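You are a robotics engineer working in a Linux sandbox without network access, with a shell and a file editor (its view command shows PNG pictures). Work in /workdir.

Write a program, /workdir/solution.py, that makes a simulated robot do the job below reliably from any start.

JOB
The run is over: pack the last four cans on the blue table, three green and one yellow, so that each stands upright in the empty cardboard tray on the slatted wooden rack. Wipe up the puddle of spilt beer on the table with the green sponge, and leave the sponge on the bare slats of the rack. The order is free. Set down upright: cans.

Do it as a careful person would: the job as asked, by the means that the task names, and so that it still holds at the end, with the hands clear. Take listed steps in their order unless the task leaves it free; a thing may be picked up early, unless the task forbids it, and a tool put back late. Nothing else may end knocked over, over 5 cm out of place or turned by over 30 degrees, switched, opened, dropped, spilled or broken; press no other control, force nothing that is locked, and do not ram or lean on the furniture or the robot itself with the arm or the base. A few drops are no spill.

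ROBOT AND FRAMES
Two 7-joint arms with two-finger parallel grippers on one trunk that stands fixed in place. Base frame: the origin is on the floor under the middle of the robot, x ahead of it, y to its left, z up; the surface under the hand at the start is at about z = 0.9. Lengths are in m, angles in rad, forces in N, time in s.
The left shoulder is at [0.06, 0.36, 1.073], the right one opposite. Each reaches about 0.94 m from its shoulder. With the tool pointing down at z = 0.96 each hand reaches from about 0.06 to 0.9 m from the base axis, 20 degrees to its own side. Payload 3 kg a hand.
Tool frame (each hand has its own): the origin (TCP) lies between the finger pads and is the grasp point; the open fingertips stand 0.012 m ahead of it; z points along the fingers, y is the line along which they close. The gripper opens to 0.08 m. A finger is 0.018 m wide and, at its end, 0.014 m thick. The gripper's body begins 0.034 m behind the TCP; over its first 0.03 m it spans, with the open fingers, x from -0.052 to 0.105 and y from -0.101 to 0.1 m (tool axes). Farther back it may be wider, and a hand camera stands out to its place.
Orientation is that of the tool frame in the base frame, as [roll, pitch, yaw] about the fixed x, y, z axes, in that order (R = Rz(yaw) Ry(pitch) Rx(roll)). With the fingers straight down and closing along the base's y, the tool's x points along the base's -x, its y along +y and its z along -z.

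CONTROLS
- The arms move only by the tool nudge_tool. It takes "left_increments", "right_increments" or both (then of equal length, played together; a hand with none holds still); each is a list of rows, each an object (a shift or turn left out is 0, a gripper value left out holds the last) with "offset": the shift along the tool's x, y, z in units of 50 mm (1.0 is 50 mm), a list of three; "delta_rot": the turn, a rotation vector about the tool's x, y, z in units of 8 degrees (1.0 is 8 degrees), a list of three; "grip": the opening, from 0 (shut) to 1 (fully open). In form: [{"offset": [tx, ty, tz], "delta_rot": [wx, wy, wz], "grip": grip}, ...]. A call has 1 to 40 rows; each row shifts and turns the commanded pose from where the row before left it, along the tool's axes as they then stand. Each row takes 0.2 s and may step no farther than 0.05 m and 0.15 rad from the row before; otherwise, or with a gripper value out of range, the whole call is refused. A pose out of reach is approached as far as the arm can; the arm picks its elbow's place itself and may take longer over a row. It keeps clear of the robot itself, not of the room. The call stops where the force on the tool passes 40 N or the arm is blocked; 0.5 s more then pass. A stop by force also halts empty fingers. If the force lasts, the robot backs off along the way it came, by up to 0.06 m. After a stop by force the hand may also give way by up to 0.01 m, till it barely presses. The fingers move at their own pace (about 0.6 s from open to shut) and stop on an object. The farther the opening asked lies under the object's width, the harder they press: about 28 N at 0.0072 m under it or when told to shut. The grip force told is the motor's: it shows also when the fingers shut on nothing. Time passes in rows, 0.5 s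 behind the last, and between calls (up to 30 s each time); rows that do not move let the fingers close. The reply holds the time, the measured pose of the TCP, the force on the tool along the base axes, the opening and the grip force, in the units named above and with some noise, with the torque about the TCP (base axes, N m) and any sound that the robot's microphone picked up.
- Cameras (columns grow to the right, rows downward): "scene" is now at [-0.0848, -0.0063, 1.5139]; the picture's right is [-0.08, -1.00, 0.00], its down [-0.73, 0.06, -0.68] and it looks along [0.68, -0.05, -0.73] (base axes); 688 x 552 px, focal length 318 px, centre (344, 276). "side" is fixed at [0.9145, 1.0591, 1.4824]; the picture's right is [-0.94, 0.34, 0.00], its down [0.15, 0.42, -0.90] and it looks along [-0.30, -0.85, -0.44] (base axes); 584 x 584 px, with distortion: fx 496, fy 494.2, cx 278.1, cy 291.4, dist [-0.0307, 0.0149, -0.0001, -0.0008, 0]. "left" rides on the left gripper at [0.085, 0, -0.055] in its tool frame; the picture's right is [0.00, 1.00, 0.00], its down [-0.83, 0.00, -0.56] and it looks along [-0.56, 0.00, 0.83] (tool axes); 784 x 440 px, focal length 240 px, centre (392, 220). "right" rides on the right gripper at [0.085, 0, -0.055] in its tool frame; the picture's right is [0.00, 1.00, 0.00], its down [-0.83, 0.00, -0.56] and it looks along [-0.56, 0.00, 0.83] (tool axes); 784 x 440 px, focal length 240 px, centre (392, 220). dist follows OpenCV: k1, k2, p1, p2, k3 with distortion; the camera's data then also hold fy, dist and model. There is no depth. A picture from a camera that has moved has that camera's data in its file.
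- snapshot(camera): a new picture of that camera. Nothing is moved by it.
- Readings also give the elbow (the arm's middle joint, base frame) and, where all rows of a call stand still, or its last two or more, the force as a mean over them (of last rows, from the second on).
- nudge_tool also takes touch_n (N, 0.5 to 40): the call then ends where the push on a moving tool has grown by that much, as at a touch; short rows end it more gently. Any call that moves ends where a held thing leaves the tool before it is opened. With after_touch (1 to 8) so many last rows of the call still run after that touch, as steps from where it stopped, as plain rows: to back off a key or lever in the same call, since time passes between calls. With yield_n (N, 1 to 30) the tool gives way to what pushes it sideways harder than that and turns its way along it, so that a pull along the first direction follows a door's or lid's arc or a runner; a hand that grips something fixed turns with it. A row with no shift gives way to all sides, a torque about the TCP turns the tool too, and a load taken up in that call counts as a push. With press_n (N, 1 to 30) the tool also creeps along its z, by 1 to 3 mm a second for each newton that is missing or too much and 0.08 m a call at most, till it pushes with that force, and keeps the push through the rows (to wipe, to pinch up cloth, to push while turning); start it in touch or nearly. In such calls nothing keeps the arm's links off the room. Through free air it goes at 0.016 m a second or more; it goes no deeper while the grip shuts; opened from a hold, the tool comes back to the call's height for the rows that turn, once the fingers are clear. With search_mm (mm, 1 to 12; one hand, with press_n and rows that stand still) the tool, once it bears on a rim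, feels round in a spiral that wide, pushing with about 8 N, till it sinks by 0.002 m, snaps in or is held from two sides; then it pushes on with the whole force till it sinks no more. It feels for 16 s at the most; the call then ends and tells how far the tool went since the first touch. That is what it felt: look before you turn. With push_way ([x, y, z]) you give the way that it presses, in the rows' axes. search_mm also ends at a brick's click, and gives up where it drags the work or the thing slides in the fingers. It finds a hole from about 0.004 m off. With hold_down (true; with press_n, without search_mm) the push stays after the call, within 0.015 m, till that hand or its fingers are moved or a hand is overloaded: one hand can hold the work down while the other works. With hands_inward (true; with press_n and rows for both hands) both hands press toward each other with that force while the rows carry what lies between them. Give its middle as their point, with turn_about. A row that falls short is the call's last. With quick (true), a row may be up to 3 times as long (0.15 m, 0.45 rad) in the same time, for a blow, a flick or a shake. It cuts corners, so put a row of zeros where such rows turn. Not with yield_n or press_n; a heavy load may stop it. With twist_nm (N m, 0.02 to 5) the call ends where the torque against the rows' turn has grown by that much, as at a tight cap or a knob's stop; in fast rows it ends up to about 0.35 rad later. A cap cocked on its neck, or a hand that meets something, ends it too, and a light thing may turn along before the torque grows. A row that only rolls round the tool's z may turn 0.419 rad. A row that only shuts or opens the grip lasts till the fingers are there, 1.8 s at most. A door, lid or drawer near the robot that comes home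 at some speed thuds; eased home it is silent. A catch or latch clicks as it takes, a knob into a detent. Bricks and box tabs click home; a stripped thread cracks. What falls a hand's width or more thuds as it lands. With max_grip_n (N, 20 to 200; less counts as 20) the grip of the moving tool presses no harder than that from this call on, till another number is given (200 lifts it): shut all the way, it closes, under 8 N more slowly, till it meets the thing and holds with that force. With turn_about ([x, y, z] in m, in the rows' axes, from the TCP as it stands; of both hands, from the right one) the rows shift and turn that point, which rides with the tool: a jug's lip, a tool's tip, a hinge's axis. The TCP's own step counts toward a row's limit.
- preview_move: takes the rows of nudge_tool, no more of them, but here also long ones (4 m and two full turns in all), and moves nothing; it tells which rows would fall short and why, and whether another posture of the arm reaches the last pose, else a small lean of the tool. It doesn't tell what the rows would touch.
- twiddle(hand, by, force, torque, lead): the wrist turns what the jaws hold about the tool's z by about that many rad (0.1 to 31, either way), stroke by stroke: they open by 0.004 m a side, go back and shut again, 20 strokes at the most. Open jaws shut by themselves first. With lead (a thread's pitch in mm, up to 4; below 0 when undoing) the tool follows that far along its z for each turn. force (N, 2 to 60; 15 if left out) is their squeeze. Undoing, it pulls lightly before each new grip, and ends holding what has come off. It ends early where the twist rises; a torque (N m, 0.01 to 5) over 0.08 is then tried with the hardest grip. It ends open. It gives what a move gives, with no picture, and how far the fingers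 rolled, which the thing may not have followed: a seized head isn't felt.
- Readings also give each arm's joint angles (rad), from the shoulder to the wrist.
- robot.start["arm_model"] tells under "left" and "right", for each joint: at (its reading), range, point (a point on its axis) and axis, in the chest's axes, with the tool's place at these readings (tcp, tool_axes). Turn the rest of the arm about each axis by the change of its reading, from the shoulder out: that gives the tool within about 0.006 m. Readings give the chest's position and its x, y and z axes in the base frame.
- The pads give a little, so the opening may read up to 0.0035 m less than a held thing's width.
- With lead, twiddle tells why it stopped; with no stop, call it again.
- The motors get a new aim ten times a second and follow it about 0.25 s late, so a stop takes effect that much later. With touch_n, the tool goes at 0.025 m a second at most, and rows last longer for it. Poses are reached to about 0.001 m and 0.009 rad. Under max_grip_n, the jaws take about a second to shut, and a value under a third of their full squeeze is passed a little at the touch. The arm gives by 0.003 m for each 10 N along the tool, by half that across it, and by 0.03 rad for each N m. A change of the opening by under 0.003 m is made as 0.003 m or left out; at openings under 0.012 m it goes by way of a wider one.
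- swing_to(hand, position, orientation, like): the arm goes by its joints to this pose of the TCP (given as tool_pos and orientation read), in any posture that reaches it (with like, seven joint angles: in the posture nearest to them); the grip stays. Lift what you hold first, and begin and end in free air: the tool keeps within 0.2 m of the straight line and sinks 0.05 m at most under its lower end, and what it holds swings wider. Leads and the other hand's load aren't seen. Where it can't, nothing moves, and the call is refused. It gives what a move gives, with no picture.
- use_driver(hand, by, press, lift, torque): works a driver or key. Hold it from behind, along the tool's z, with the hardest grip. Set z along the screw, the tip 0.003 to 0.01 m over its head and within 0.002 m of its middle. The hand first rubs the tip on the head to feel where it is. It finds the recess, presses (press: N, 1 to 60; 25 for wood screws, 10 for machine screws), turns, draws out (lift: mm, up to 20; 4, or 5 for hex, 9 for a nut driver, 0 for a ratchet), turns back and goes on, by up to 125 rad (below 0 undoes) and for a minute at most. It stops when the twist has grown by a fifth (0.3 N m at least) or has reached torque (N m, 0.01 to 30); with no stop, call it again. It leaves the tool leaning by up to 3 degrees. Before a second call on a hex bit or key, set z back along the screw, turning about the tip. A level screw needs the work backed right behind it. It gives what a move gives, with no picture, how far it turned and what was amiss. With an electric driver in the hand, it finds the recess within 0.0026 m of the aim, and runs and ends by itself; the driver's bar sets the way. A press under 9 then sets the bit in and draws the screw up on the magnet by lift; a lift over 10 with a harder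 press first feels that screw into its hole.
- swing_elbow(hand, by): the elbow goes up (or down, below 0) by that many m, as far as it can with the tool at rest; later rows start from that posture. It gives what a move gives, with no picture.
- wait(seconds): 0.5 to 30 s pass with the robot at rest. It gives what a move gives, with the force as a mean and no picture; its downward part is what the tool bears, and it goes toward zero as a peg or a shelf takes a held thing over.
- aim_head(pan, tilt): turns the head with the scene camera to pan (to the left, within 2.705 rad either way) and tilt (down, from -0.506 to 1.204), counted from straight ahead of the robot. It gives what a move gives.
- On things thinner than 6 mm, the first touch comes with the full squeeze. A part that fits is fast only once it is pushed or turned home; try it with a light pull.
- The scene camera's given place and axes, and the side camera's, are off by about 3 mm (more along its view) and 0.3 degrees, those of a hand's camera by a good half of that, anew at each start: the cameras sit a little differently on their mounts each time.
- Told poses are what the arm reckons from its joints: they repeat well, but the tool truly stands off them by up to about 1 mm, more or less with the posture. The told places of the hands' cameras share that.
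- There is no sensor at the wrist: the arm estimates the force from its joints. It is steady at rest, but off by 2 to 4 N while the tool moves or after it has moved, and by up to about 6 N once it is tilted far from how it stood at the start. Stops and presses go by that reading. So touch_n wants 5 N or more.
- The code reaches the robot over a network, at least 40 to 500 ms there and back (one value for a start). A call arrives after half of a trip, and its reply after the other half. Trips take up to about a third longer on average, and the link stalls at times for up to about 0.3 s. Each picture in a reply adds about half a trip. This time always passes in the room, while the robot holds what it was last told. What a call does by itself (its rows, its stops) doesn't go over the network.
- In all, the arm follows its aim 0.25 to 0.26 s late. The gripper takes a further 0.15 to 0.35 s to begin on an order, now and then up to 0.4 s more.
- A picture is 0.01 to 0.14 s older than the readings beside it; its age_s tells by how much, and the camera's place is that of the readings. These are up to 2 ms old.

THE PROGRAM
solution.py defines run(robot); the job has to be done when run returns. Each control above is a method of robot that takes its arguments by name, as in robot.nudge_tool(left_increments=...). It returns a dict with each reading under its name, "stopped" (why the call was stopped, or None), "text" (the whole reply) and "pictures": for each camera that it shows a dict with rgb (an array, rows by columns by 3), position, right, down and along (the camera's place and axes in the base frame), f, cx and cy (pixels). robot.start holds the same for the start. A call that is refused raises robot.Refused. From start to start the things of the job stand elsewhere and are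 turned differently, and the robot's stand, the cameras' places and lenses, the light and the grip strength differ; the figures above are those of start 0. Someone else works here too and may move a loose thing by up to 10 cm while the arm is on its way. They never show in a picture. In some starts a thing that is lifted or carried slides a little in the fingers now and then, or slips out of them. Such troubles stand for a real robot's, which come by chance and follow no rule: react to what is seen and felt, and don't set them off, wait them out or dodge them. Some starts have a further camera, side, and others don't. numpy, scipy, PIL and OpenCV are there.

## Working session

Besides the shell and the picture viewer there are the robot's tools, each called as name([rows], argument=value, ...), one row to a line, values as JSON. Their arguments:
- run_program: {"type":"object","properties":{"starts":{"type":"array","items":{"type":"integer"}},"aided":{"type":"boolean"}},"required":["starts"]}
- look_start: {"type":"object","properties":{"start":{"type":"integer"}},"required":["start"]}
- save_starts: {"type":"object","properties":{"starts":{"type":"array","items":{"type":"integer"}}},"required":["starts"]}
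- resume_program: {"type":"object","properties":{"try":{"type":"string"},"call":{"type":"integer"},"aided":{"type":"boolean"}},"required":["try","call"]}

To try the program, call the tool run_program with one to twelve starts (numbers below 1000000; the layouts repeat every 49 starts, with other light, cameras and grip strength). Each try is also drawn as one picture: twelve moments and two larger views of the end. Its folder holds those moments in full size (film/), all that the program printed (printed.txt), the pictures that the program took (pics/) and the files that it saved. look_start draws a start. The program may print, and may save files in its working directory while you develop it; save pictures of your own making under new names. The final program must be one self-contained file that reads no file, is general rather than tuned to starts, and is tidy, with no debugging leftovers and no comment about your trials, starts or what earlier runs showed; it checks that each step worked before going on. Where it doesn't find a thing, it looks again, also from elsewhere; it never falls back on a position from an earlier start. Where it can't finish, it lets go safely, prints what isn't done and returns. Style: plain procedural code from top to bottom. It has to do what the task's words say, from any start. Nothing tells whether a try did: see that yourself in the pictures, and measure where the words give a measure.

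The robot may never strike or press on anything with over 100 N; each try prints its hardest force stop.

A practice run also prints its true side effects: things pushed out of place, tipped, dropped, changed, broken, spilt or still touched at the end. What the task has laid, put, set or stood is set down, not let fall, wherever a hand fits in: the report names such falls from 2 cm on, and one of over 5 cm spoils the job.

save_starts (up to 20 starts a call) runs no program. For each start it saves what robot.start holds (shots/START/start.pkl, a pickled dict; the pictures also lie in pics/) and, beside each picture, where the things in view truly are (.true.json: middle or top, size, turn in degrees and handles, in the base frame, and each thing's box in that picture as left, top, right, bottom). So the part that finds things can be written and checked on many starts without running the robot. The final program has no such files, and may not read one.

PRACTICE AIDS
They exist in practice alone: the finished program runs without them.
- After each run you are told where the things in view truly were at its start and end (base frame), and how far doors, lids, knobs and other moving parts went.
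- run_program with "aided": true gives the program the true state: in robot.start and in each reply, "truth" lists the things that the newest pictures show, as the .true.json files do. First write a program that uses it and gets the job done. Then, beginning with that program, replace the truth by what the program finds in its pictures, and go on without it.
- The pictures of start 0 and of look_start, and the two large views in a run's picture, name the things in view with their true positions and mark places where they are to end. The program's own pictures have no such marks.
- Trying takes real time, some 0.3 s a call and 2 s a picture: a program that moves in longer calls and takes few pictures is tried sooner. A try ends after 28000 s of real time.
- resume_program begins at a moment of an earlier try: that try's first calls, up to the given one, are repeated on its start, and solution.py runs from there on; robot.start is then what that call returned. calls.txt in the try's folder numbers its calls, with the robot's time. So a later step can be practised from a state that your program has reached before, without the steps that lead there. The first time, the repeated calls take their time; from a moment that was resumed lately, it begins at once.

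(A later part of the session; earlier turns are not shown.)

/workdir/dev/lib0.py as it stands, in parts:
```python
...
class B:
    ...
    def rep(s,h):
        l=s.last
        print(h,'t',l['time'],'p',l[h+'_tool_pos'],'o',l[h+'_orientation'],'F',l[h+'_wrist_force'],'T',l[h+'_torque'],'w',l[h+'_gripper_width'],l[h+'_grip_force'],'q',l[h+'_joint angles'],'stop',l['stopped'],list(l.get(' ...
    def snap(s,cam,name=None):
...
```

View /workdir/dev/a.png

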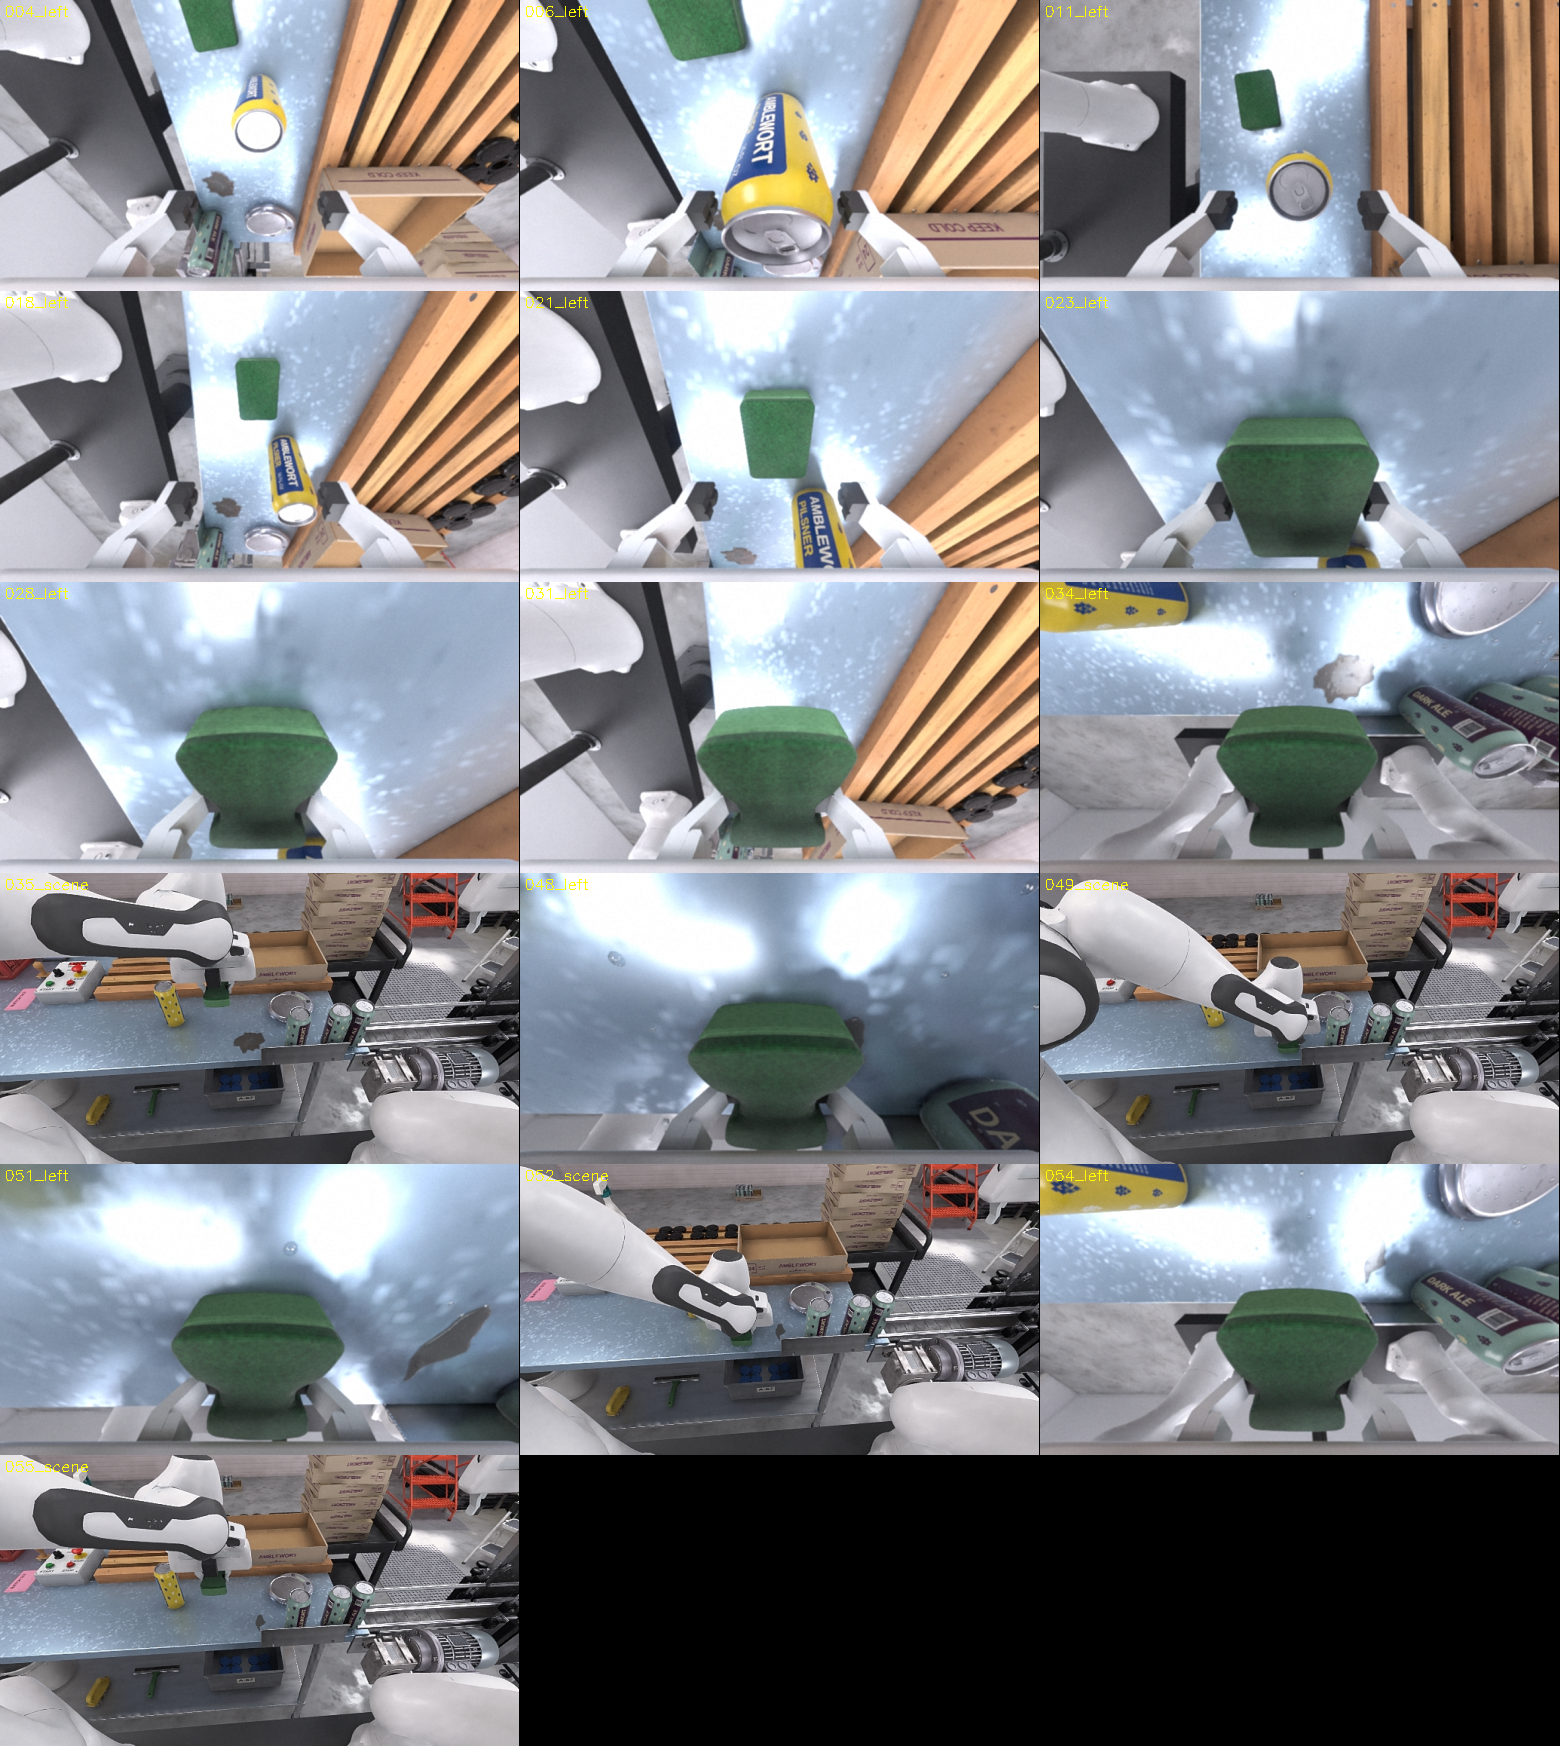

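```bash
cd /workdir; cat > dev/util.py <<'E'
import pickle, json, numpy as np, cv2
def load(s):
    st=pickle.load(open(f'/workdir/shots/{s}/start.pkl','rb'))
    T={}
    for cam in ['scene','left','right','side']:
        try: t=json.load(open(f'/workdir/shots/{s}/pics/000_{cam}.true.json'))['things']
        except Exception: continue
        for x in t: T[(x['name'],tuple(x.get('centre',x.get('top'))))]=x
    T=list(T.values())
    rack=[t for t in T if t['name']=='slatted rack'][0]
    a=np.radians(rack['yaw']+90); R=np.array([[np.cos(a),-np.sin(a)],[np.sin(a),np.cos(a)]])
    o=np.array(rack['top'][:2])-R@np.array([0.88,0.095])
    tr=dict(R=R,o=o,ang=a,things=T,cans=[np.array(t['centre'][:2]) for t in T if t['name'].endswith(' can')],
            names=[t['name'] for t in T if t['name'].endswith(' can')],
            sponge=[t for t in T if t['name']=='sponge'][0],tray=o+R@np.array([0.812,-0.121]),tray_ang=a+np.radians(1))
    return st,tr
def proj(p,P):
    d=np.asarray(P,float)-p['position']; z=d@p['along']
    return np.stack([p['cx']+p['f']*(d@p['right'])/z,p['cy']+p['f']*(d@p['down'])/z],-1)
def roomview(p,tr,x0,x1,y0,y1,z,res):
    X,Y=np.meshgrid(np.arange(x1,x0,-res),np.arange(y1,y0,-res),indexing='ij')
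    W=np.stack([X,Y],-1)@tr['R'].T+tr['o']
    uv=proj(p,np.dstack([W,np.full(X.shape,z)])).astype(np.float32)-0.5
    return cv2.remap(p['rgb'],uv[...,0],uv[...,1],cv2.INTER_LINEAR)
def grid(ims,n,path):
    ims=list(ims)
    while len(ims)%n: ims.append(ims[0]*0)
    cv2.imwrite(path,np.vstack([np.hstack(ims[i:i+n]) for i in range(0,len(ims),n)])[:,:,::-1])
E
cat > dev/pud.py <<'E'
from util import *
ims=[]
for s in range(49):
    st,tr=load(s)
    im=roomview(st['pictures']['scene'],tr,0.30,0.56,-0.18,0.12,0.9,0.0015).copy()
    cv2.putText(im,str(s),(3,14),0,0.5,(255,255,0),1); ims.append(im)
grid(ims,7,'a.png')
E
cd dev; python3 pud.py
```

```text
(no output)
```

View /workdir/dev/a.png

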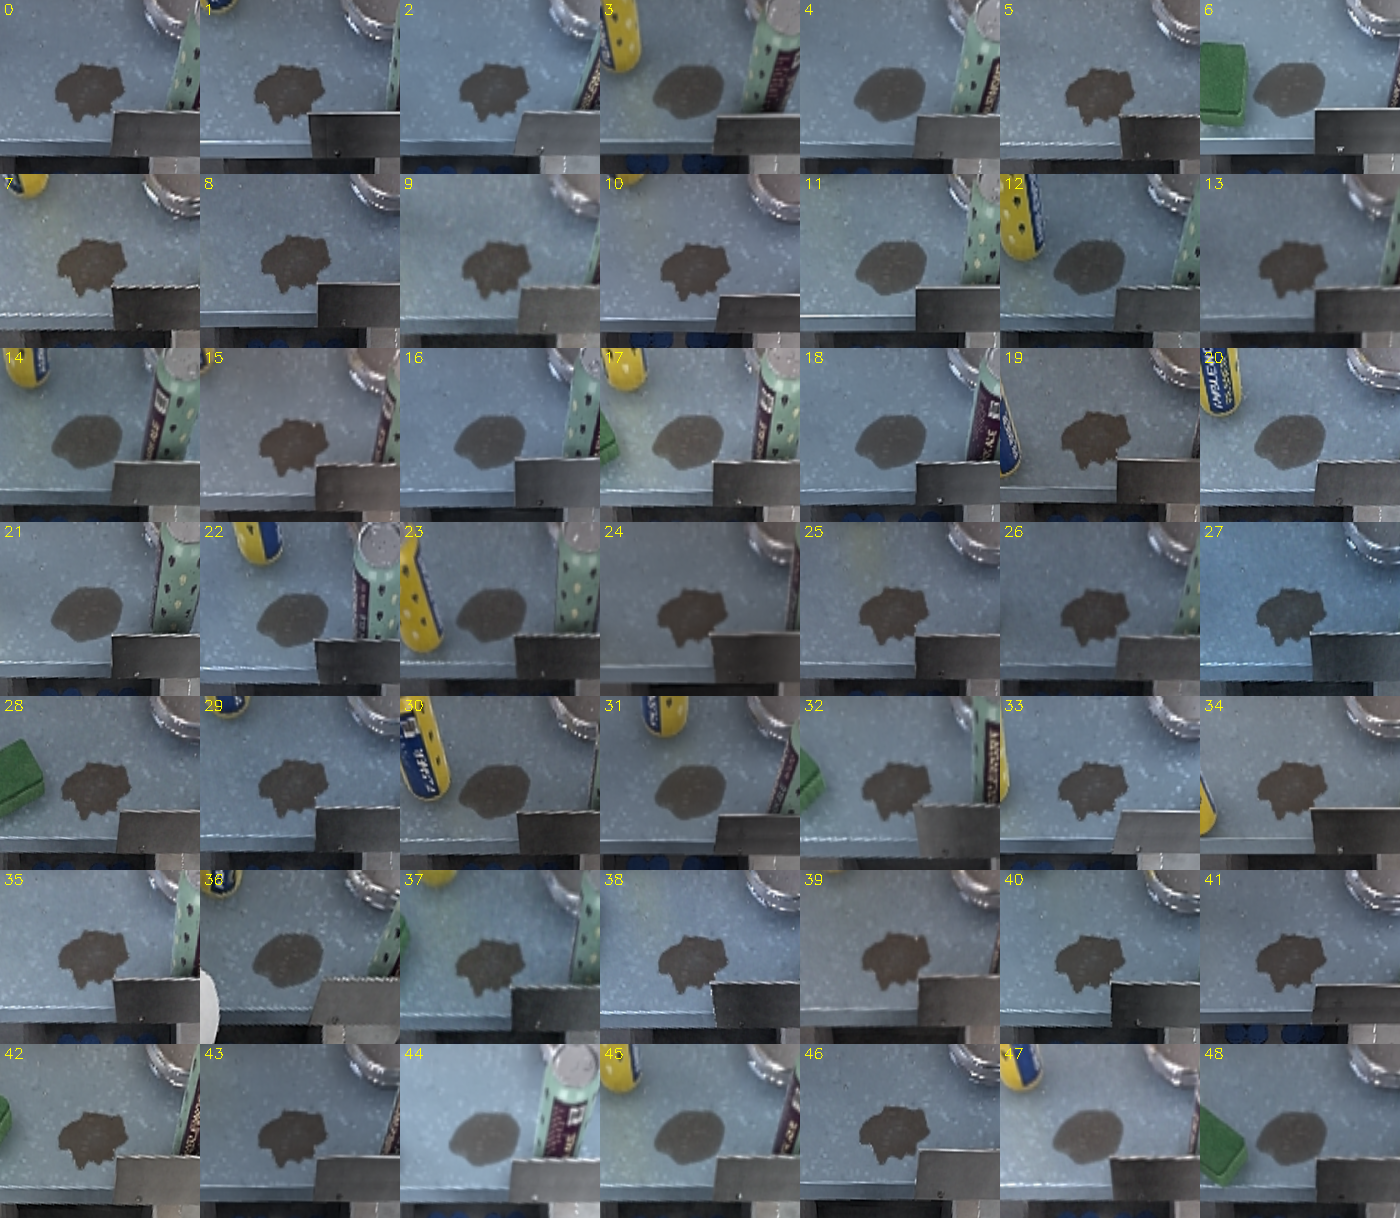

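```bash
cd /workdir; cat > dev/motion.py <<'E'
import numpy as np
import cv2
from scipy.spatial.transform import Rotation

TABLE_Z = 0.90
RACK_Z = 0.942
TRAY_FLOOR_Z = 0.945
TRAY_RIM_Z = 1.016
TRAY_SIZE = (0.414, 0.276)
CAN_R = 0.033
LID_R = 0.027
CAN_H = 0.157
SPONGE_SIZE = (0.09, 0.06, 0.032)
SHOULDER = {"left": np.array([0.06, 0.36, 1.073]), "right": np.array([0.06, -0.36, 1.073])}
SIDE = {"left": 1.0, "right": -1.0}
OTHER = {"left": "right", "right": "left"}

now = {}


def unit(angle):
    return np.array([np.cos(angle), np.sin(angle)])


def wrap(angle):
    return (angle + np.pi) % (2 * np.pi) - np.pi


def pose(xy, z, heading, tilt=0.0):
    return np.array([xy[0], xy[1], z, heading, tilt])


def tool_axes(heading, tilt):
    x = np.append(np.cos(tilt) * unit(heading), np.sin(tilt))
    z = np.append(np.sin(tilt) * unit(heading), -np.cos(tilt))
    return np.column_stack([x, np.cross(z, x), z])


def arm_posture(hand, p):
    """Shoulder-to-wrist distance and last joint's angle, roughly."""
    axes = tool_axes(p[3], p[4])
    flange = p[:3] - 0.207 * axes[:, 2] - SHOULDER[hand]
    bearing = np.arctan2(flange[1], flange[0])
    out = np.append(unit(bearing), 0.0)
    out -= axes[:, 2] * (out @ axes[:, 2])
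    wrist = flange - 0.088 * out / np.linalg.norm(out)
    return np.linalg.norm(wrist), SIDE[hand] * (p[3] - np.pi - bearing)


def in_reach(hand, p):
    stretch, roll = arm_posture(hand, p)
    return 0.19 < stretch < 0.70 and -3.5 < roll < 1.9


def current_pose(hand):
    axes = Rotation.from_euler("xyz", now[hand + "_orientation"]).as_matrix()
    heading = np.arctan2(axes[0, 1], -axes[1, 1])
    p = np.array([*now[hand + "_tool_pos"], heading, np.arcsin(axes[2, 0])])
    off = now[hand + "_joint angles"][6] - arm_posture(hand, p)[1]
    p[3] += SIDE[hand] * 2 * np.pi * np.round(off / (2 * np.pi))
    return p


def rows_for(hand, path, step=0.045, turn=0.14):
    at = np.array(now[hand + "_tool_pos"])
    axes = Rotation.from_euler("xyz", now[hand + "_orientation"]).as_matrix()
    last = current_pose(hand)
    rows = []
    for p in path:
        d = p - last
        n = int(np.ceil(max(np.linalg.norm(d[:3]) / step, (np.hypot(d[3], d[4]) + 0.01) / turn)))
        for q in np.linspace(last, p, n + 1)[1:]:
            to = tool_axes(q[3], q[4])
            rows.append({"offset": (axes.T @ (q[:3] - at) / 0.05).tolist(),
                         "delta_rot": (Rotation.from_matrix(axes.T @ to).as_rotvec() / np.radians(8)).tolist()})
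            at, axes = q[:3], to
        last = p
    return rows


def move(robot, hand, path, step=0.045, **options):
    """True if the hand has come to the last pose."""
    rows = rows_for(hand, path, step)
    for i in range(0, len(rows), 40):
        now.update(robot.nudge_tool(**{hand + "_increments": rows[i:i + 40]}, **options))
        if now["stopped"]:
            return False
    miss = current_pose(hand) - path[-1]
    return np.linalg.norm(miss[:3]) < 0.006 and np.abs(miss[3:]).max() < 0.04


def path_is_free(robot, hand, path):
    reply = robot.preview_move(**{hand + "_increments": rows_for(hand, path, 0.3, 0.6)})
    return hand + " hand would fall short" not in reply


def set_grip(robot, hand, width):
    now.update(robot.nudge_tool(**{hand + "_increments": [{"grip": width / 0.08}]}))


# ---- planning

def grasp_depth(tilt):
    return 0.030 - 0.017 * tilt


def hand_points():
    body = [(x, y, -0.034) for x in np.linspace(-0.052, 0.105, 9) for y in np.linspace(-0.1, 0.1, 11)]
    fingers = [(x, s * y, z) for x in (-0.009, 0.009) for s in (-1, 1)
               for y, z in ((0.04, 0.012), (0.054, 0.012), (0.058, -0.01), (0.07, -0.02), (0.07, -0.034))]
    return np.array(body + fingers)


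HAND_POINTS = hand_points()


def clearance(p, cans):
    """Least sideways gap between the open hand and cans given as (x, y, top)."""
    points = p[:3] + HAND_POINTS @ tool_axes(p[3], p[4]).T
    gap = 0.03
    for x, y, top in cans:
        low = points[points[:, 2] < top + 0.002]
        gap = min(gap, np.hypot(low[:, 0] - x, low[:, 1] - y).min() - CAN_R)
    return gap


def best_heading(hand, spots, tilt, cans):
    """spots: (xy, z) that the hand must reach, the lowest first. Gives (cost, heading)."""
    best = (np.inf, None)
    for heading in np.radians(np.arange(-90, 480, 10)):
        poses = [pose(xy, z, heading, tilt) for xy, z in spots]
        if not all(in_reach(hand, p) for p in poses):
            continue
        gap = clearance(poses[0], cans)
        if gap < 0.007:
            continue
        stretch, roll = np.max([arm_posture(hand, p) for p in poses], axis=0)
        cost = 60 * (0.03 - gap) + 0.1 * abs(roll + 1.4) + 20 * max(0.0, stretch - 0.66)
        best = min(best, (cost, heading), key=lambda b: b[0])
    return best


def gap_to_lane(point, a, b):
    t = np.clip((point - a) @ (b - a) / ((b - a) @ (b - a)), 0, 1)
    return np.linalg.norm(point - a - t * (b - a))


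def plan_packing(can, others, tray):
    """Best way to bring one can into the tray: (cost, hand, grasp pose, carry path)."""
    centre, inward = tray[:2], unit(tray[2])
    along = unit(tray[2] + np.pi / 2)
    best = (np.inf, None, None, None)
    for hand in ("left", "right"):
        for tilt in np.radians([0, 12, 24, 35]):
            hold = CAN_H - grasp_depth(tilt)
            grasp_z = can[2] - grasp_depth(tilt)
            high = TABLE_Z + CAN_H + 0.018 + hold
            pick_cost, pick_heading = best_heading(hand, [(can, grasp_z), (can, high)], tilt, others)
            if pick_heading is None:
                continue
            for v in (-0.075, 0.015):
                for u in (0.045, -0.045, 0.135, -0.135):
                    slot = centre + u * along + v * inward
                    gate = centre + u * along - 0.175 * inward
                    if any(np.linalg.norm(o[:2] - slot) < 0.078 for o in others):
                        continue
                    in_lane = [o[2] for o in others if gap_to_lane(o[:2], gate, slot) < 0.078]
                    over = max([TRAY_RIM_Z] + in_lane) + 0.02 + hold
                    spots = [(slot, TRAY_FLOOR_Z + hold), (slot, over), (gate, max(over, high))]
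                    cost, heading = best_heading(hand, spots, tilt, others)
                    cost += pick_cost + 2 * tilt + 14 * abs(u) + 20 * (v + 0.075) + len(in_lane)
                    cost += 2 * np.linalg.norm(can[:2] - SHOULDER[hand][:2])
                    if cost < best[0]:
                        carry = [pose(can, high, pick_heading, tilt)]
                        carry += [pose(xy, z, heading, tilt) for xy, z in spots[::-1]]
                        best = (cost, hand, pose(can, grasp_z, pick_heading, tilt), carry)
    return best
E
cat > dev/tplan.py <<'E'
from util import *
from motion import *
import time,sys
seen=set()
for s in range(49):
    st,tr=load(s)
    tray=np.array([*tr['tray'],tr['tray_ang']])
    table=[np.array([*c,1.057]) for c in tr['cans']]; packed=[]
    out=[]; t0=time.time()
    while table:
        plans=[plan_packing(c,[o for o in table if o is not c]+packed,tray) for c in table]
        i=int(np.argmin([p[0] for p in plans])); cost,hand,g,carry=plans[i]
        if hand is None: out.append('FAIL'); break
        rel=tr['R'].T@(carry[-1][:2]-tray[:2])
        out.append(f"{hand[0]} y{g[1]:+.2f} t{np.degrees(g[4]):.0f} h{np.degrees(g[3]):.0f}>{np.degrees(carry[-1][3]):.0f} u{rel[1]:+.2f}{'F' if rel[0]>-0.05 else ''} r{max(arm_posture(hand,p)[0] for p in carry):.3f}")
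        table.pop(i); packed.append(np.array([*carry[-1][:2],1.102]))
    key=tuple(np.round(tray,2))
    if key not in seen or 'FAIL' in out: print(s,np.round(tray[:2],2),' | '.join(out),f'{time.time()-t0:.1f}s')
    seen.add(key)
E
cd dev; timeout 550 python3 tplan.py
```

```text
Traceback (most recent call last):
  File "/workdir/dev/tplan.py", line 11, in <module>
    plans=[plan_packing(c,[o for o in table if o is not c]+packed,tray) for c in table]
           ~~~~~~~~~~~~^^^^^^^^^^^^^^^^^^^^^^^^^^^^^^^^^^^^^^^^^^^^^^^^
  File "/workdir/dev/motion.py", line 170, in plan_packing
    cost, heading = best_heading(hand, spots, tilt, others)
                    ~~~~~~~~~~~~^^^^^^^^^^^^^^^^^^^^^^^^^^^
  File "/workdir/dev/motion.py", line 134, in best_heading
    gap = clearance(poses[0], cans)
  File "/workdir/dev/motion.py", line 123, in clearance
    gap = min(gap, np.hypot(low[:, 0] - x, low[:, 1] - y).min() - CAN_R)
                   ~~~~~~~~~~~~~~~~~~~~~~~~~~~~~~~~~~~~~~~~~~^^
ValueError: zero-size array to reduction operation minimum which has no identity
```

```bash
cd /workdir/dev; python3 - <<'E'
s=open('motion.py').read()
s=s.replace("np.hypot(low[:, 0] - x, low[:, 1] - y).min() - CAN_R)","np.hypot(low[:, 0] - x, low[:, 1] - y).min(initial=1.0) - CAN_R)")
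s=s.replace("""    x = np.append(np.cos(tilt) * unit(heading), np.sin(tilt))
    z = np.append(np.sin(tilt) * unit(heading), -np.cos(tilt))
    return np.column_stack([x, np.cross(z, x), z])
""","""    ch, sh, ct, st = np.cos(heading), np.sin(heading), np.cos(tilt), np.sin(tilt)
    return np.array([[ct * ch, sh, st * ch], [ct * sh, -ch, st * sh], [st, 0.0, -ct]])
""")
open('motion.py','w').write(s)
E
python3 -c "
from motion import *
R=tool_axes(0.7,0.3); print(np.linalg.det(R), np.cross(R[:,2],R[:,0])-R[:,1])"
timeout 550 python3 tplan.py
```

```text
1.0 [-1.11022302e-16  1.11022302e-16  2.77555756e-17]
0 [ 0.81 -0.12] r y-0.28 t0 h270>280 u-0.05 r0.684 | r y-0.35 t0 h260>270 u-0.14 r0.669 | r y-0.16 t12 h300>310 u+0.04 r0.697 | l y+0.24 t24 h80>-40 u+0.13 r0.647 1.1s
1 [ 0.81 -0.02] r y-0.09 t12 h290>380 u-0.05 r0.670 | r y-0.25 t0 h280>280 u-0.14 r0.688 | l y+0.19 t12 h80>10 u+0.13 r0.658 | FAIL 1.1s
2 [ 0.81 -0.17] r y-0.33 t0 h270>270 u-0.05 r0.674 | r y-0.40 t0 h250>280 u+0.04 r0.694 | r y-0.21 t0 h280>270 u-0.14 r0.664 | l y+0.16 t24 h60>-40 u+0.13 r0.668 1.2s
3 [ 0.76 -0.12] r y-0.28 t0 h280>280 u-0.05 r0.642 | r y-0.35 t0 h260>290 u+0.04 r0.669 | r y-0.12 t0 h300>270 u-0.14 r0.625 | l y+0.09 t0 h60>70 u+0.13 r0.694 1.4s
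5 [ 0.81 -0.02] r y-0.11 t12 h270>380 u-0.05 r0.670 | r y-0.25 t0 h280>280 u-0.14 r0.688 | l y+0.35 t12 h90>10 u+0.13 r0.658 | FAIL 0.9s
6 [ 0.81 -0.07] r y-0.14 t12 h300>350 u-0.05 r0.659 | r y-0.30 t0 h270>270 u-0.14 r0.677 | l y+0.24 t12 h80>-20 u+0.13 r0.669 | FAIL 1.0s
7 [ 0.81 -0.02] r y-0.11 t12 h270>380 u-0.05 r0.670 | r y-0.25 t0 h280>280 u-0.14 r0.688 | l y+0.18 t12 h70>10 u+0.13 r0.658 | FAIL 1.1s
8 [ 0.81 -0.07] r y-0.16 t12 h270>350 u-0.05 r0.659 | r y-0.30 t0 h270>270 u-0.14 r0.677 | l y+0.23 t12 h80>-20 u+0.13 r0.669 | FAIL 1.0s
9 [ 0.86 -0.12] r y-0.18 t24 h300>340 u-0.05 r0.656 | r y-0.28 t35 h280>380 u+0.13 r0.662 | r y-0.35 t24 h270>80 u-0.14 r0.687 | FAIL 0.9s
11 [ 0.81 -0.07] r y-0.23 t12 h290>350 u-0.05 r0.659 | r y-0.30 t0 h270>270 u-0.14 r0.677 | l y-0.10 t12 h40>-20 u+0.13 r0.669 | FAIL 1.1s
13 [ 0.81 -0.07] r y-0.13 t12 h300>350 u-0.05 r0.659 | r y-0.30 t0 h270>270 u-0.14 r0.677 | l y+0.23 t12 h80>-20 u+0.13 r0.669 | FAIL 1.0s
15 [ 0.86 -0.07] r y-0.12 t24 h300>360 u-0.05 r0.657 | l y+0.18 t24 h70>-20 u+0.13 r0.668 | r y-0.23 t24 h290>80 u-0.14 r0.689 | FAIL 1.0s
16 [ 0.86 -0.07] r y-0.23 t24 h280>360 u-0.05 r0.657 | l y+0.30 t24 h80>-20 u+0.13 r0.668 | r y-0.30 t24 h280>80 u-0.14 r0.689 | FAIL 1.0s
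17 [ 0.81 -0.07] r y-0.09 t12 h310>350 u-0.05 r0.659 | r y-0.30 t0 h270>270 u-0.14 r0.677 | l y+0.13 t12 h70>-20 u+0.13 r0.669 | FAIL 1.2s
18 [ 0.81 -0.07] r y-0.23 t12 h270>350 u-0.05 r0.659 | r y-0.30 t0 h270>270 u-0.14 r0.677 | l y+0.29 t12 h80>-20 u+0.13 r0.669 | FAIL 1.1s
19 [ 0.81 -0.07] r y-0.14 t12 h290>350 u-0.05 r0.659 | r y-0.30 t0 h270>270 u-0.14 r0.677 | l y+0.17 t12 h60>-20 u+0.13 r0.669 | FAIL 1.1s
21 [ 0.81 -0.07] r y-0.23 t12 h290>350 u-0.05 r0.659 | r y-0.30 t0 h270>270 u-0.14 r0.677 | l y+0.25 t12 h80>-20 u+0.13 r0.669 | FAIL 1.3s
22 [ 0.81 -0.02] r y-0.18 t12 h290>380 u-0.05 r0.670 | r y-0.25 t0 h280>280 u-0.14 r0.688 | l y-0.04 t12 h40>10 u+0.13 r0.658 | FAIL 1.3s
23 [ 0.81 -0.02] r y-0.18 t12 h290>380 u-0.05 r0.670 | r y-0.25 t0 h280>280 u-0.14 r0.688 | l y+0.19 t12 h70>10 u+0.13 r0.658 | FAIL 1.3s
24 [ 0.86 -0.02] r y-0.09 t24 h300>380 u-0.05 r0.669 | l y+0.26 t24 h70>0 u+0.13 r0.656 | r y-0.18 t35 h280>80 u-0.14 r0.678 | FAIL 0.9s
27 [ 0.86 -0.02] r y-0.11 t24 h270>380 u-0.05 r0.669 | l y+0.31 t24 h80>0 u+0.13 r0.656 | r y-0.18 t35 h280>80 u-0.14 r0.678 | FAIL 0.8s
29 [ 0.81 -0.07] r y-0.16 t12 h270>350 u-0.05 r0.659 | r y-0.30 t0 h270>270 u-0.14 r0.677 | l y+0.13 t12 h70>-20 u+0.13 r0.669 | FAIL 1.0s
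30 [ 0.81 -0.02] r y-0.09 t12 h300>380 u-0.05 r0.670 | r y-0.25 t0 h280>280 u-0.14 r0.688 | l y+0.18 t12 h70>10 u+0.13 r0.658 | FAIL 1.1s
32 [0.91 0.03] l y+0.29 t35 h80>-20 u+0.04 r0.674 | r y-0.01 t35 h310>380 u-0.14 r0.666 | l y-0.13 t24 h-60>-30 u+0.13 r0.686 | FAIL 0.8s
34 [ 0.81 -0.02] l y+0.22 t24 h60>10 u+0.04 r0.660 | r y-0.25 t0 h280>280 u-0.14 r0.688 | l y-0.11 t0 h80>80 u+0.13 r0.697 | FAIL 1.0s
35 [ 0.81 -0.02] r y-0.07 t12 h310>380 u-0.05 r0.670 | r y-0.25 t0 h280>280 u-0.14 r0.688 | l y+0.27 t12 h90>10 u+0.13 r0.658 | FAIL 1.1s
36 [0.69 0.52] l y+0.48 t0 h120>100 u-0.05 r0.609 | l y+0.20 t0 h80>110 u+0.04 r0.565 | l y+0.11 t0 h130>120 u+0.13 r0.540 | l y+0.07 t0 h70>100 u-0.14 r0.662 1.6s
37 [ 0.81 -0.07] r y-0.12 t12 h300>350 u-0.05 r0.659 | r y-0.30 t0 h270>270 u-0.14 r0.677 | l y+0.11 t12 h70>-20 u+0.13 r0.669 | FAIL 1.1s
38 [ 0.81 -0.02] r y-0.11 t12 h270>380 u-0.05 r0.670 | r y-0.25 t0 h280>280 u-0.14 r0.688 | l y+0.20 t12 h80>10 u+0.13 r0.658 | FAIL 1.0s
39 [ 0.86 -0.07] r y-0.14 t24 h300>360 u-0.05 r0.657 | l y+0.13 t24 h70>-20 u+0.13 r0.668 | r y-0.23 t24 h290>80 u-0.14 r0.689 | FAIL 0.8s
42 [ 0.86 -0.12] r y-0.17 t24 h300>340 u-0.05 r0.656 | r y-0.28 t35 h280>380 u+0.13 r0.662 | r y-0.35 t24 h270>80 u-0.14 r0.687 | FAIL 0.7s
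46 [ 0.86 -0.12] r y-0.21 t24 h270>340 u-0.05 r0.656 | r y-0.28 t35 h280>380 u+0.13 r0.662 | r y-0.35 t24 h270>80 u-0.14 r0.687 | FAIL 0.8s
47 [ 0.81 -0.02] r y-0.09 t12 h290>380 u-0.05 r0.670 | r y-0.25 t0 h280>280 u-0.14 r0.688 | l y+0.18 t12 h70>10 u+0.13 r0.658 | FAIL 1.0s
48 [ 0.81 -0.07] r y-0.16 t12 h270>350 u-0.05 r0.659 | r y-0.30 t0 h270>270 u-0.14 r0.677 | l y+0.23 t12 h80>-20 u+0.13 r0.669 | FAIL 0.9s
```

```bash
cd /workdir/dev; python3 - <<'E'
s=open('motion.py').read()
i=s.index("def best_heading")
s=s[:i]+'''def best_heading(hand, spots, tilt, cans):
    """spots: (xy, z) that the hand must reach, the lowest first. Gives (cost, heading)."""
    best = (np.inf, None)
    for heading in np.pi - SIDE[hand] * np.radians(np.arange(-60, 280, 10)):
        poses = [pose(xy, z, heading, tilt) for xy, z in spots]
        if not all(in_reach(hand, p) for p in poses):
            continue
        gap = clearance(poses[0], cans)
        stretch, roll = np.max([arm_posture(hand, p) for p in poses], axis=0)
        cost = 60 * (0.03 - gap) + 0.1 * (roll + 1.8) ** 2 + 20 * max(0.0, stretch - 0.66)
        if gap > 0.007 and cost < best[0]:
            best = (cost, heading)
    return best


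def gap_to_lane(point, a, b):
    t = np.clip((point - a) @ (b - a) / ((b - a) @ (b - a)), 0, 1)
    return np.linalg.norm(point - a - t * (b - a))


def plan_grasp(hand, can, tilt, others):
    """(cost, [grasp pose, lifted pose])"""
    low = can[2] - grasp_depth(tilt)
    high = TABLE_Z + 2 * CAN_H + 0.018 - grasp_depth(tilt)
    cost, heading = best_heading(hand, [(can, low), (can, high)], tilt, others)
    cost += 2 * np.linalg.norm(can[:2] - SHOULDER[hand][:2])
    return cost, [pose(can, z, heading or 0.0, tilt) for z in (low, high)]


def plan_set_down(hand, tray, spot, tilt, others):
    """(cost, [pose before the tray, pose over the spot, pose at the spot])"""
    inward, along = unit(tray[2]), unit(tray[2] + np.pi / 2)
    slot = tray[:2] + spot[0] * inward + spot[1] * along
    gate = tray[:2] - 0.175 * inward + spot[1] * along
    if any(np.linalg.norm(o[:2] - slot) < 0.078 for o in others):
        return np.inf, []
    hold = CAN_H - grasp_depth(tilt)
    in_lane = [o[2] for o in others if gap_to_lane(o[:2], gate, slot) < 0.078]
    over = max([TRAY_RIM_Z] + in_lane) + 0.02 + hold
    spots = [(slot, TRAY_FLOOR_Z + hold), (slot, over), (gate, max(over, TABLE_Z + CAN_H + 0.018 + hold))]
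    cost, heading = best_heading(hand, spots, tilt, others)
    cost += 25 * (spot[0] + 0.075) + 14 * abs(spot[1]) + len(in_lane)
    return cost, [pose(xy, z, heading or 0.0, tilt) for xy, z in spots[::-1]]


def plan_packing(loose, packed, tray):
    """Moves that bring as many loose cans as possible into the tray, each (hand, can, spot, poses)."""
    options = {}
    for hand in SIDE:
        for tilt in TILTS:
            grasps = [plan_grasp(hand, c, tilt, [o for o in loose if o is not c] + packed) for c in loose]
            i = int(np.argmin([cost for cost, _ in grasps]))
            others = loose[:i] + loose[i + 1:] + packed
            for spot in TRAY_SPOTS if grasps[i][0] < np.inf else []:
                cost, poses = plan_set_down(hand, tray, spot, tilt, others)
                cost += grasps[i][0] + 2 * tilt
                if cost < options.get((spot, hand), (np.inf,))[0]:
                    options[spot, hand] = (cost, i, (hand, loose[i], spot, grasps[i][1] + poses))
    best = []
    for _, i, first in sorted(options.values(), key=lambda o: o[0])[:4]:
        rest = loose[:i] + loose[i + 1:]
        stood = np.append(first[3][-1][:2], TRAY_FLOOR_Z + CAN_H)
        moves = [first] + (plan_packing(rest, packed + [stood], tray) if rest else [])
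        best = max(best, moves, key=len)
        if len(best) == len(loose):
            break
    return best
'''
s=s.replace('''now = {}''','''TILTS = np.radians([0, 12, 24, 35])
TRAY_SPOTS = [(v, u) for v in (-0.075, 0.015) for u in (0.045, -0.045, 0.135, -0.135)]

now = {}''')
open('motion.py','w').write(s)
E
cat > tplan.py <<'E'
from util import *
from motion import *
import time,sys
seen=set()
for s in range(49):
    st,tr=load(s)
    tray=np.array([*tr['tray'],tr['tray_ang']])
    table=[np.array([*c,1.057]) for c in tr['cans']]
    out=[]; t0=time.time()
    moves=plan_packing(table,[],tray)
    for hand,can,spot,P in moves:
        g=P[0]
        out.append(f"{hand[0]} y{g[1]:+.2f} t{np.degrees(g[4]):.0f} h{np.degrees(g[3]):.0f}>{np.degrees(P[-1][3]):.0f} u{spot[1]:+.2f}{'F' if spot[0]>-0.05 else ''} r{max(arm_posture(hand,p)[0] for p in P):.3f}")
    key=tuple(np.round(tray,2))
    if key not in seen or len(moves)<4 or time.time()-t0>3: print(s,np.round(tray[:2],2),' | '.join(out),f'{time.time()-t0:.1f}s', 'FAIL' if len(moves)<4 else '')
    seen.add(key)
E
timeout 550 python3 tplan.py
```

```text
0 [ 0.81 -0.12] r y-0.28 t0 h290>300 u-0.04 r0.684 | r y-0.35 t12 h290>310 u+0.04 r0.697 | r y-0.16 t0 h320>290 u-0.14 r0.669 | l y+0.24 t24 h50>-40 u+0.14 r0.647 0.5s 
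1 [ 0.81 -0.02] r y-0.09 t12 h290>370 u-0.04 r0.671 | r y-0.25 t0 h290>300 u-0.14 r0.688 | l y+0.19 t24 h50>-40 u+0.04 r0.644 | l y-0.18 t0 h20>60 u+0.14 r0.697 0.7s 
2 [ 0.81 -0.17] r y-0.33 t0 h290>300 u-0.04 r0.674 | r y-0.40 t0 h280>300 u+0.04 r0.694 | r y-0.21 t0 h310>290 u-0.14 r0.664 | l y+0.16 t24 h30>-40 u+0.14 r0.668 0.6s 
3 [ 0.76 -0.12] r y-0.35 t0 h290>300 u-0.04 r0.642 | r y-0.28 t0 h300>300 u+0.04 r0.669 | r y-0.12 t0 h320>290 u-0.14 r0.625 | l y+0.09 t0 h40>60 u+0.14 r0.694 0.7s 
6 [ 0.81 -0.07] r y-0.14 t12 h300>350 u-0.04 r0.659 | r y-0.30 t0 h290>300 u-0.14 r0.677 | l y+0.24 t24 h50>-40 u+0.04 r0.665 | l y-0.23 t12 h0>-40 u+0.14 r0.670 0.6s 
9 [ 0.86 -0.12] r y-0.18 t24 h310>340 u-0.04 r0.656 | r y-0.28 t35 h280>320 u+0.04 r0.692 | l y+0.20 t35 h50>-40 u+0.14 r0.655 | r y-0.35 t35 h300>330 u-0.14F r0.697 0.7s 
15 [ 0.86 -0.07] r y-0.12 t24 h330>360 u-0.04 r0.657 | l y+0.18 t35 h50>-40 u+0.04 r0.672 | l y-0.23 t24 h-70>-40 u+0.14 r0.672 | r y-0.30 t35 h310>340 u-0.14F r0.696 0.6s 
24 [ 0.86 -0.02] l y+0.26 t35 h50>0 u+0.04 r0.660 | r y-0.09 t24 h300>400 u-0.04 r0.673 | l y-0.18 t24 h-70>-30 u+0.14 r0.653 | r y-0.25 t35 h320>350 u-0.14F r0.700 0.6s 
32 [0.91 0.03] l y+0.29 t35 h60>-10 u+0.04 r0.676 | r y-0.01 t35 h320>370 u-0.14 r0.667 | l y-0.13 t24 h-60>-30 u+0.14 r0.686 1.8s FAIL
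36 [0.69 0.52] l y+0.48 t0 h100>80 u-0.04 r0.609 | l y+0.20 t0 h80>100 u+0.04 r0.565 | l y+0.11 t0 h-20>100 u+0.14 r0.540 | l y+0.07 t0 h50>100 u-0.14 r0.662 0.7s 
```

```bash
cd /workdir/dev; python3 - <<'E'
s=open('motion.py').read()
i=s.index("def plan_set_down")
s=s[:i]+'''def tray_point(tray, inward, along):
    return tray[:2] + inward * unit(tray[2]) + along * unit(tray[2] + np.pi / 2)


def plan_set_down(hand, tray, spot, tilt, packed):
    """(cost, [pose before the tray, over its wall, over the spot, at the spot])"""
    gate, wall, slot = (tray_point(tray, inward, spot[1]) for inward in (-0.18, -0.135, spot[0]))
    if any(np.linalg.norm(c[:2] - slot) < 0.076 for c in packed):
        return np.inf, []
    hold = CAN_H - grasp_depth(tilt)
    in_lane = [c[2] for c in packed if gap_to_lane(c[:2], gate, slot) < 0.076]
    over = max([TRAY_RIM_Z] + in_lane) + 0.02 + hold
    high = max(over, TABLE_Z + CAN_H + 0.018 + hold)
    spots = [(slot, TRAY_FLOOR_Z + hold), (slot, over), (wall, high), (gate, high)]
    cost, heading = best_heading(hand, spots, tilt, packed)
    return cost + len(in_lane), [pose(xy, z, heading or 0.0, tilt) for xy, z in spots[::-1]]


def plan_packing(loose, packed, tray):
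    """The moves of the easiest way to pack the loose cans, each (hand, can, spot, tilt)."""
    @lru_cache(None)
    def grasp_cost(i, rest, hand, tilt):
        return plan_grasp(hand, loose[i], tilt, [loose[j] for j in rest] + packed)[0]

    @lru_cache(None)
    def set_down_cost(spot, filled, hand, tilt):
        stood = [np.append(tray_point(tray, *s), TRAY_FLOOR_Z + CAN_H) for s in filled]
        return plan_set_down(hand, tray, spot, tilt, packed + stood)[0]

    @lru_cache(None)
    def easiest(left, filled):
        best = (100.0 * len(left), [])
        for i, hand, tilt, spot in product(left, SIDE, TILTS, TRAY_SPOTS):
            cost = grasp_cost(i, left - {i}, hand, tilt) + set_down_cost(spot, filled, hand, tilt)
            if cost < np.inf:
                later_cost, later = easiest(left - {i}, filled | {spot})
                cost += 4 * tilt ** 2 + later_cost
                if cost < best[0]:
                    best = (cost, [(hand, loose[i], spot, tilt)] + later)
        return best

    return easiest(frozenset(range(len(loose))), frozenset())[1]
'''
s=s.replace('''TILTS = np.radians([0, 12, 24, 35])
TRAY_SPOTS = [(v, u) for v in (-0.075, 0.015) for u in (0.045, -0.045, 0.135, -0.135)]
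''','''TILTS = (0.0, 0.22, 0.44, 0.66)
TRAY_SPOTS = ((-0.078, -0.14), (-0.078, -0.052), (-0.078, 0.052), (-0.078, 0.14), (0.01, -0.14), (0.01, 0.14))
''')
s=s.replace("import numpy as np\n","from functools import lru_cache\nfrom itertools import product\n\nimport numpy as np\n")
open('motion.py','w').write(s)
E
cat > tplan.py <<'E'
from util import *
from motion import *
import time,sys
seen=set()
for s in range(49):
    st,tr=load(s)
    tray=np.array([*tr['tray'],tr['tray_ang']])
    key=tuple(np.round(tray,2))
    if key in seen and len(sys.argv)<2: continue
    table=[np.array([*c,1.057]) for c in tr['cans']]
    out=[]; t0=time.time()
    moves=plan_packing(table,[],tray); packed=[]; t1=time.time()
    for hand,can,spot,tilt in moves:
        table=[c for c in table if c is not can]
        c1,G=plan_grasp(hand,can,tilt,table+packed); c2,P=plan_set_down(hand,tray,spot,tilt,packed); g=G[0]
        packed.append(np.array([*P[-1][:2],1.102]))
        out.append(f"{hand[0]} y{g[1]:+.2f} t{np.degrees(g[4]):.0f} h{np.degrees(g[3]):.0f}>{np.degrees(P[-1][3]):.0f} u{spot[1]:+.2f}{'F' if spot[0]>-0.05 else ''} r{max(arm_posture(hand,p)[0] for p in P):.3f}")
    if key not in seen or len(moves)<4: print(s,np.round(tray[:2],2),' | '.join(out),f'{t1-t0:.1f}s', 'FAIL' if len(moves)<4 else '')
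    seen.add(key)
E
timeout 550 python3 tplan.py
```

```text
0 [ 0.81 -0.12] l y+0.24 t13 h60>-10 u+0.14 r0.684 | r y-0.16 t25 h330>350 u-0.14F r0.656 | r y-0.35 t0 h280>330 u-0.14 r0.665 | r y-0.28 t13 h300>300 u-0.05 r0.669 2.7s 
1 [ 0.81 -0.02] r y-0.09 t25 h290>380 u+0.05 r0.660 | r y-0.18 t13 h290>400 u-0.05 r0.664 | r y-0.25 t0 h300>300 u-0.14 r0.685 | l y+0.19 t0 h60>60 u+0.14 r0.693 2.8s 
2 [ 0.81 -0.17] r y-0.33 t0 h290>290 u-0.14 r0.661 | r y-0.40 t13 h280>300 u-0.05 r0.656 | l y+0.16 t25 h30>-20 u+0.14 r0.660 | r y-0.21 t0 h310>300 u+0.05 r0.693 2.8s 
3 [ 0.76 -0.12] r y-0.12 t0 h320>290 u-0.14 r0.622 | r y-0.35 t0 h290>300 u-0.05 r0.637 | l y+0.09 t13 h30>20 u+0.14 r0.658 | r y-0.28 t0 h300>300 u+0.05 r0.669 4.0s 
6 [ 0.81 -0.07] r y-0.14 t25 h300>360 u-0.14F r0.661 | l y+0.24 t13 h50>-10 u+0.14 r0.663 | r y-0.23 t13 h290>330 u-0.14 r0.639 | r y-0.30 t0 h290>300 u-0.05 r0.694 3.1s 
9 [ 0.86 -0.12] r y-0.18 t25 h310>360 u-0.14F r0.699 | r y-0.28 t13 h290>350 u-0.14 r0.665 | r y-0.35 t25 h300>300 u-0.05 r0.700 | l y+0.20 t25 h50>-20 u+0.14 r0.678 1.7s 
15 [ 0.86 -0.07] r y-0.12 t38 h330>360 u-0.14F r0.668 | r y-0.23 t13 h290>360 u-0.14 r0.671 | r y-0.30 t25 h300>320 u-0.05 r0.688 | l y+0.18 t25 h50>-10 u+0.14 r0.661 2.4s 
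24 [ 0.86 -0.02] l y+0.26 t38 h40>-10 u+0.14F r0.682 | l y-0.09 t25 h-60>10 u+0.14 r0.654 | r y-0.18 t38 h280>370 u-0.14F r0.676 | r y-0.25 t13 h310>360 u-0.14 r0.682 2.2s 
32 [0.91 0.03] l y-0.01 t25 h-40>-10 u+0.14 r0.675 | r y-0.13 t25 h290>370 u-0.14 r0.694 1.0s FAIL
36 [0.69 0.52] l y+0.11 t0 h-20>80 u-0.05 r0.611 | l y+0.20 t0 h50>90 u+0.14F r0.595 | l y+0.07 t0 h50>80 u+0.14 r0.526 | l y+0.48 t0 h100>110 u+0.05 r0.559 3.9s 
```

```bash
cd /workdir/dev; python3 - <<'E'
s=open('motion.py').read()
s=s.replace("((-0.078, -0.14), (-0.078, -0.052), (-0.078, 0.052), (-0.078, 0.14), (0.01, -0.14), (0.01, 0.14))","((-0.078, -0.143), (-0.078, -0.043), (-0.078, 0.043), (-0.078, 0.143), (0.015, -0.143), (0.015, 0.143))")
s=s.replace("(0.058, -0.01), (0.07, -0.02), (0.07, -0.034))","(0.059, -0.01), (0.065, -0.02), (0.068, -0.034))")
s=s.replace("cost = 60 * (0.03 - gap) + 0.1 * (roll + 1.8) ** 2 + 20 * max(0.0, stretch - 0.66)","cost = 80 * max(0.0, 0.02 - gap) + 0.1 * (roll + 2.0) ** 2 + 30 * max(0.0, stretch - 0.66)")
s=s.replace("return cost + len(in_lane), [","return cost + len(in_lane) + 8 * (spot[0] + 0.078), [")
s=s.replace("np.arange(-60, 280, 10)","np.arange(-60, 280, 8)")
open('motion.py','w').write(s)
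E
timeout 550 python3 tplan.py
```

```text
0 [ 0.81 -0.12] r y-0.35 t0 h296>304 u-0.14 r0.665 | l y+0.24 t25 h40>16 u+0.14 r0.660 | r y-0.16 t13 h336>400 u+0.04 r0.661 | r y-0.28 t0 h312>312 u-0.04 r0.682 3.8s 
1 [ 0.81 -0.02] l y+0.19 t13 h40>24 u+0.14 r0.658 | r y-0.09 t25 h304>400 u+0.04 r0.656 | r y-0.18 t13 h304>400 u-0.04 r0.667 | r y-0.25 t13 h320>392 u-0.14 r0.638 4.1s 
2 [ 0.81 -0.17] r y-0.21 t0 h320>296 u-0.14 r0.661 | r y-0.33 t13 h304>336 u+0.04 r0.656 | r y-0.40 t0 h288>312 u-0.04 r0.671 | l y+0.16 t25 h24>-40 u+0.14 r0.658 3.8s 
3 [ 0.76 -0.12] r y-0.12 t0 h336>304 u-0.14 r0.621 | l y+0.09 t13 h24>24 u+0.14 r0.659 | r y-0.35 t0 h296>320 u+0.04 r0.665 | r y-0.28 t0 h312>312 u-0.04 r0.640 5.1s 
6 [ 0.81 -0.07] r y-0.14 t13 h312>312 u-0.14 r0.650 | r y-0.23 t25 h304>344 u+0.04 r0.657 | r y-0.30 t0 h304>312 u-0.04 r0.696 | l y+0.24 t13 h40>-32 u+0.14 r0.661 3.9s 
9 [ 0.86 -0.12] r y-0.18 t38 h328>360 u-0.14F r0.664 | r y-0.28 t13 h304>360 u-0.14 r0.663 | r y-0.35 t25 h304>368 u+0.04 r0.659 | l y+0.20 t25 h40>-40 u+0.14 r0.679 2.3s 
15 [ 0.86 -0.07] r y-0.12 t38 h344>368 u-0.14F r0.670 | r y-0.23 t13 h304>360 u-0.14 r0.670 | l y+0.18 t25 h40>-8 u+0.14 r0.661 | r y-0.30 t25 h312>400 u+0.04 r0.678 2.2s 
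24 [ 0.86 -0.02] l y+0.26 t25 h40>16 u+0.14 r0.658 | r y-0.09 t38 h304>400 u+0.04 r0.659 | r y-0.18 t25 h304>400 u-0.04 r0.667 | r y-0.25 t13 h320>392 u-0.14 r0.682 2.9s 
32 [0.91 0.03] l y-0.01 t38 h-16>-16 u+0.04 r0.664 | r y-0.13 t38 h296>400 u-0.04 r0.690 | r y-0.20 t38 h328>392 u-0.14 r0.657 | l y+0.29 t25 h48>-32 u+0.14 r0.678 1.6s 
36 [0.69 0.52] l y+0.48 t0 h88>72 u+0.04 r0.563 | l y+0.11 t0 h-8>88 u+0.14 r0.525 | l y+0.07 t0 h32>56 u-0.14 r0.665 | l y+0.20 t0 h40>96 u-0.04 r0.606 4.8s 
```

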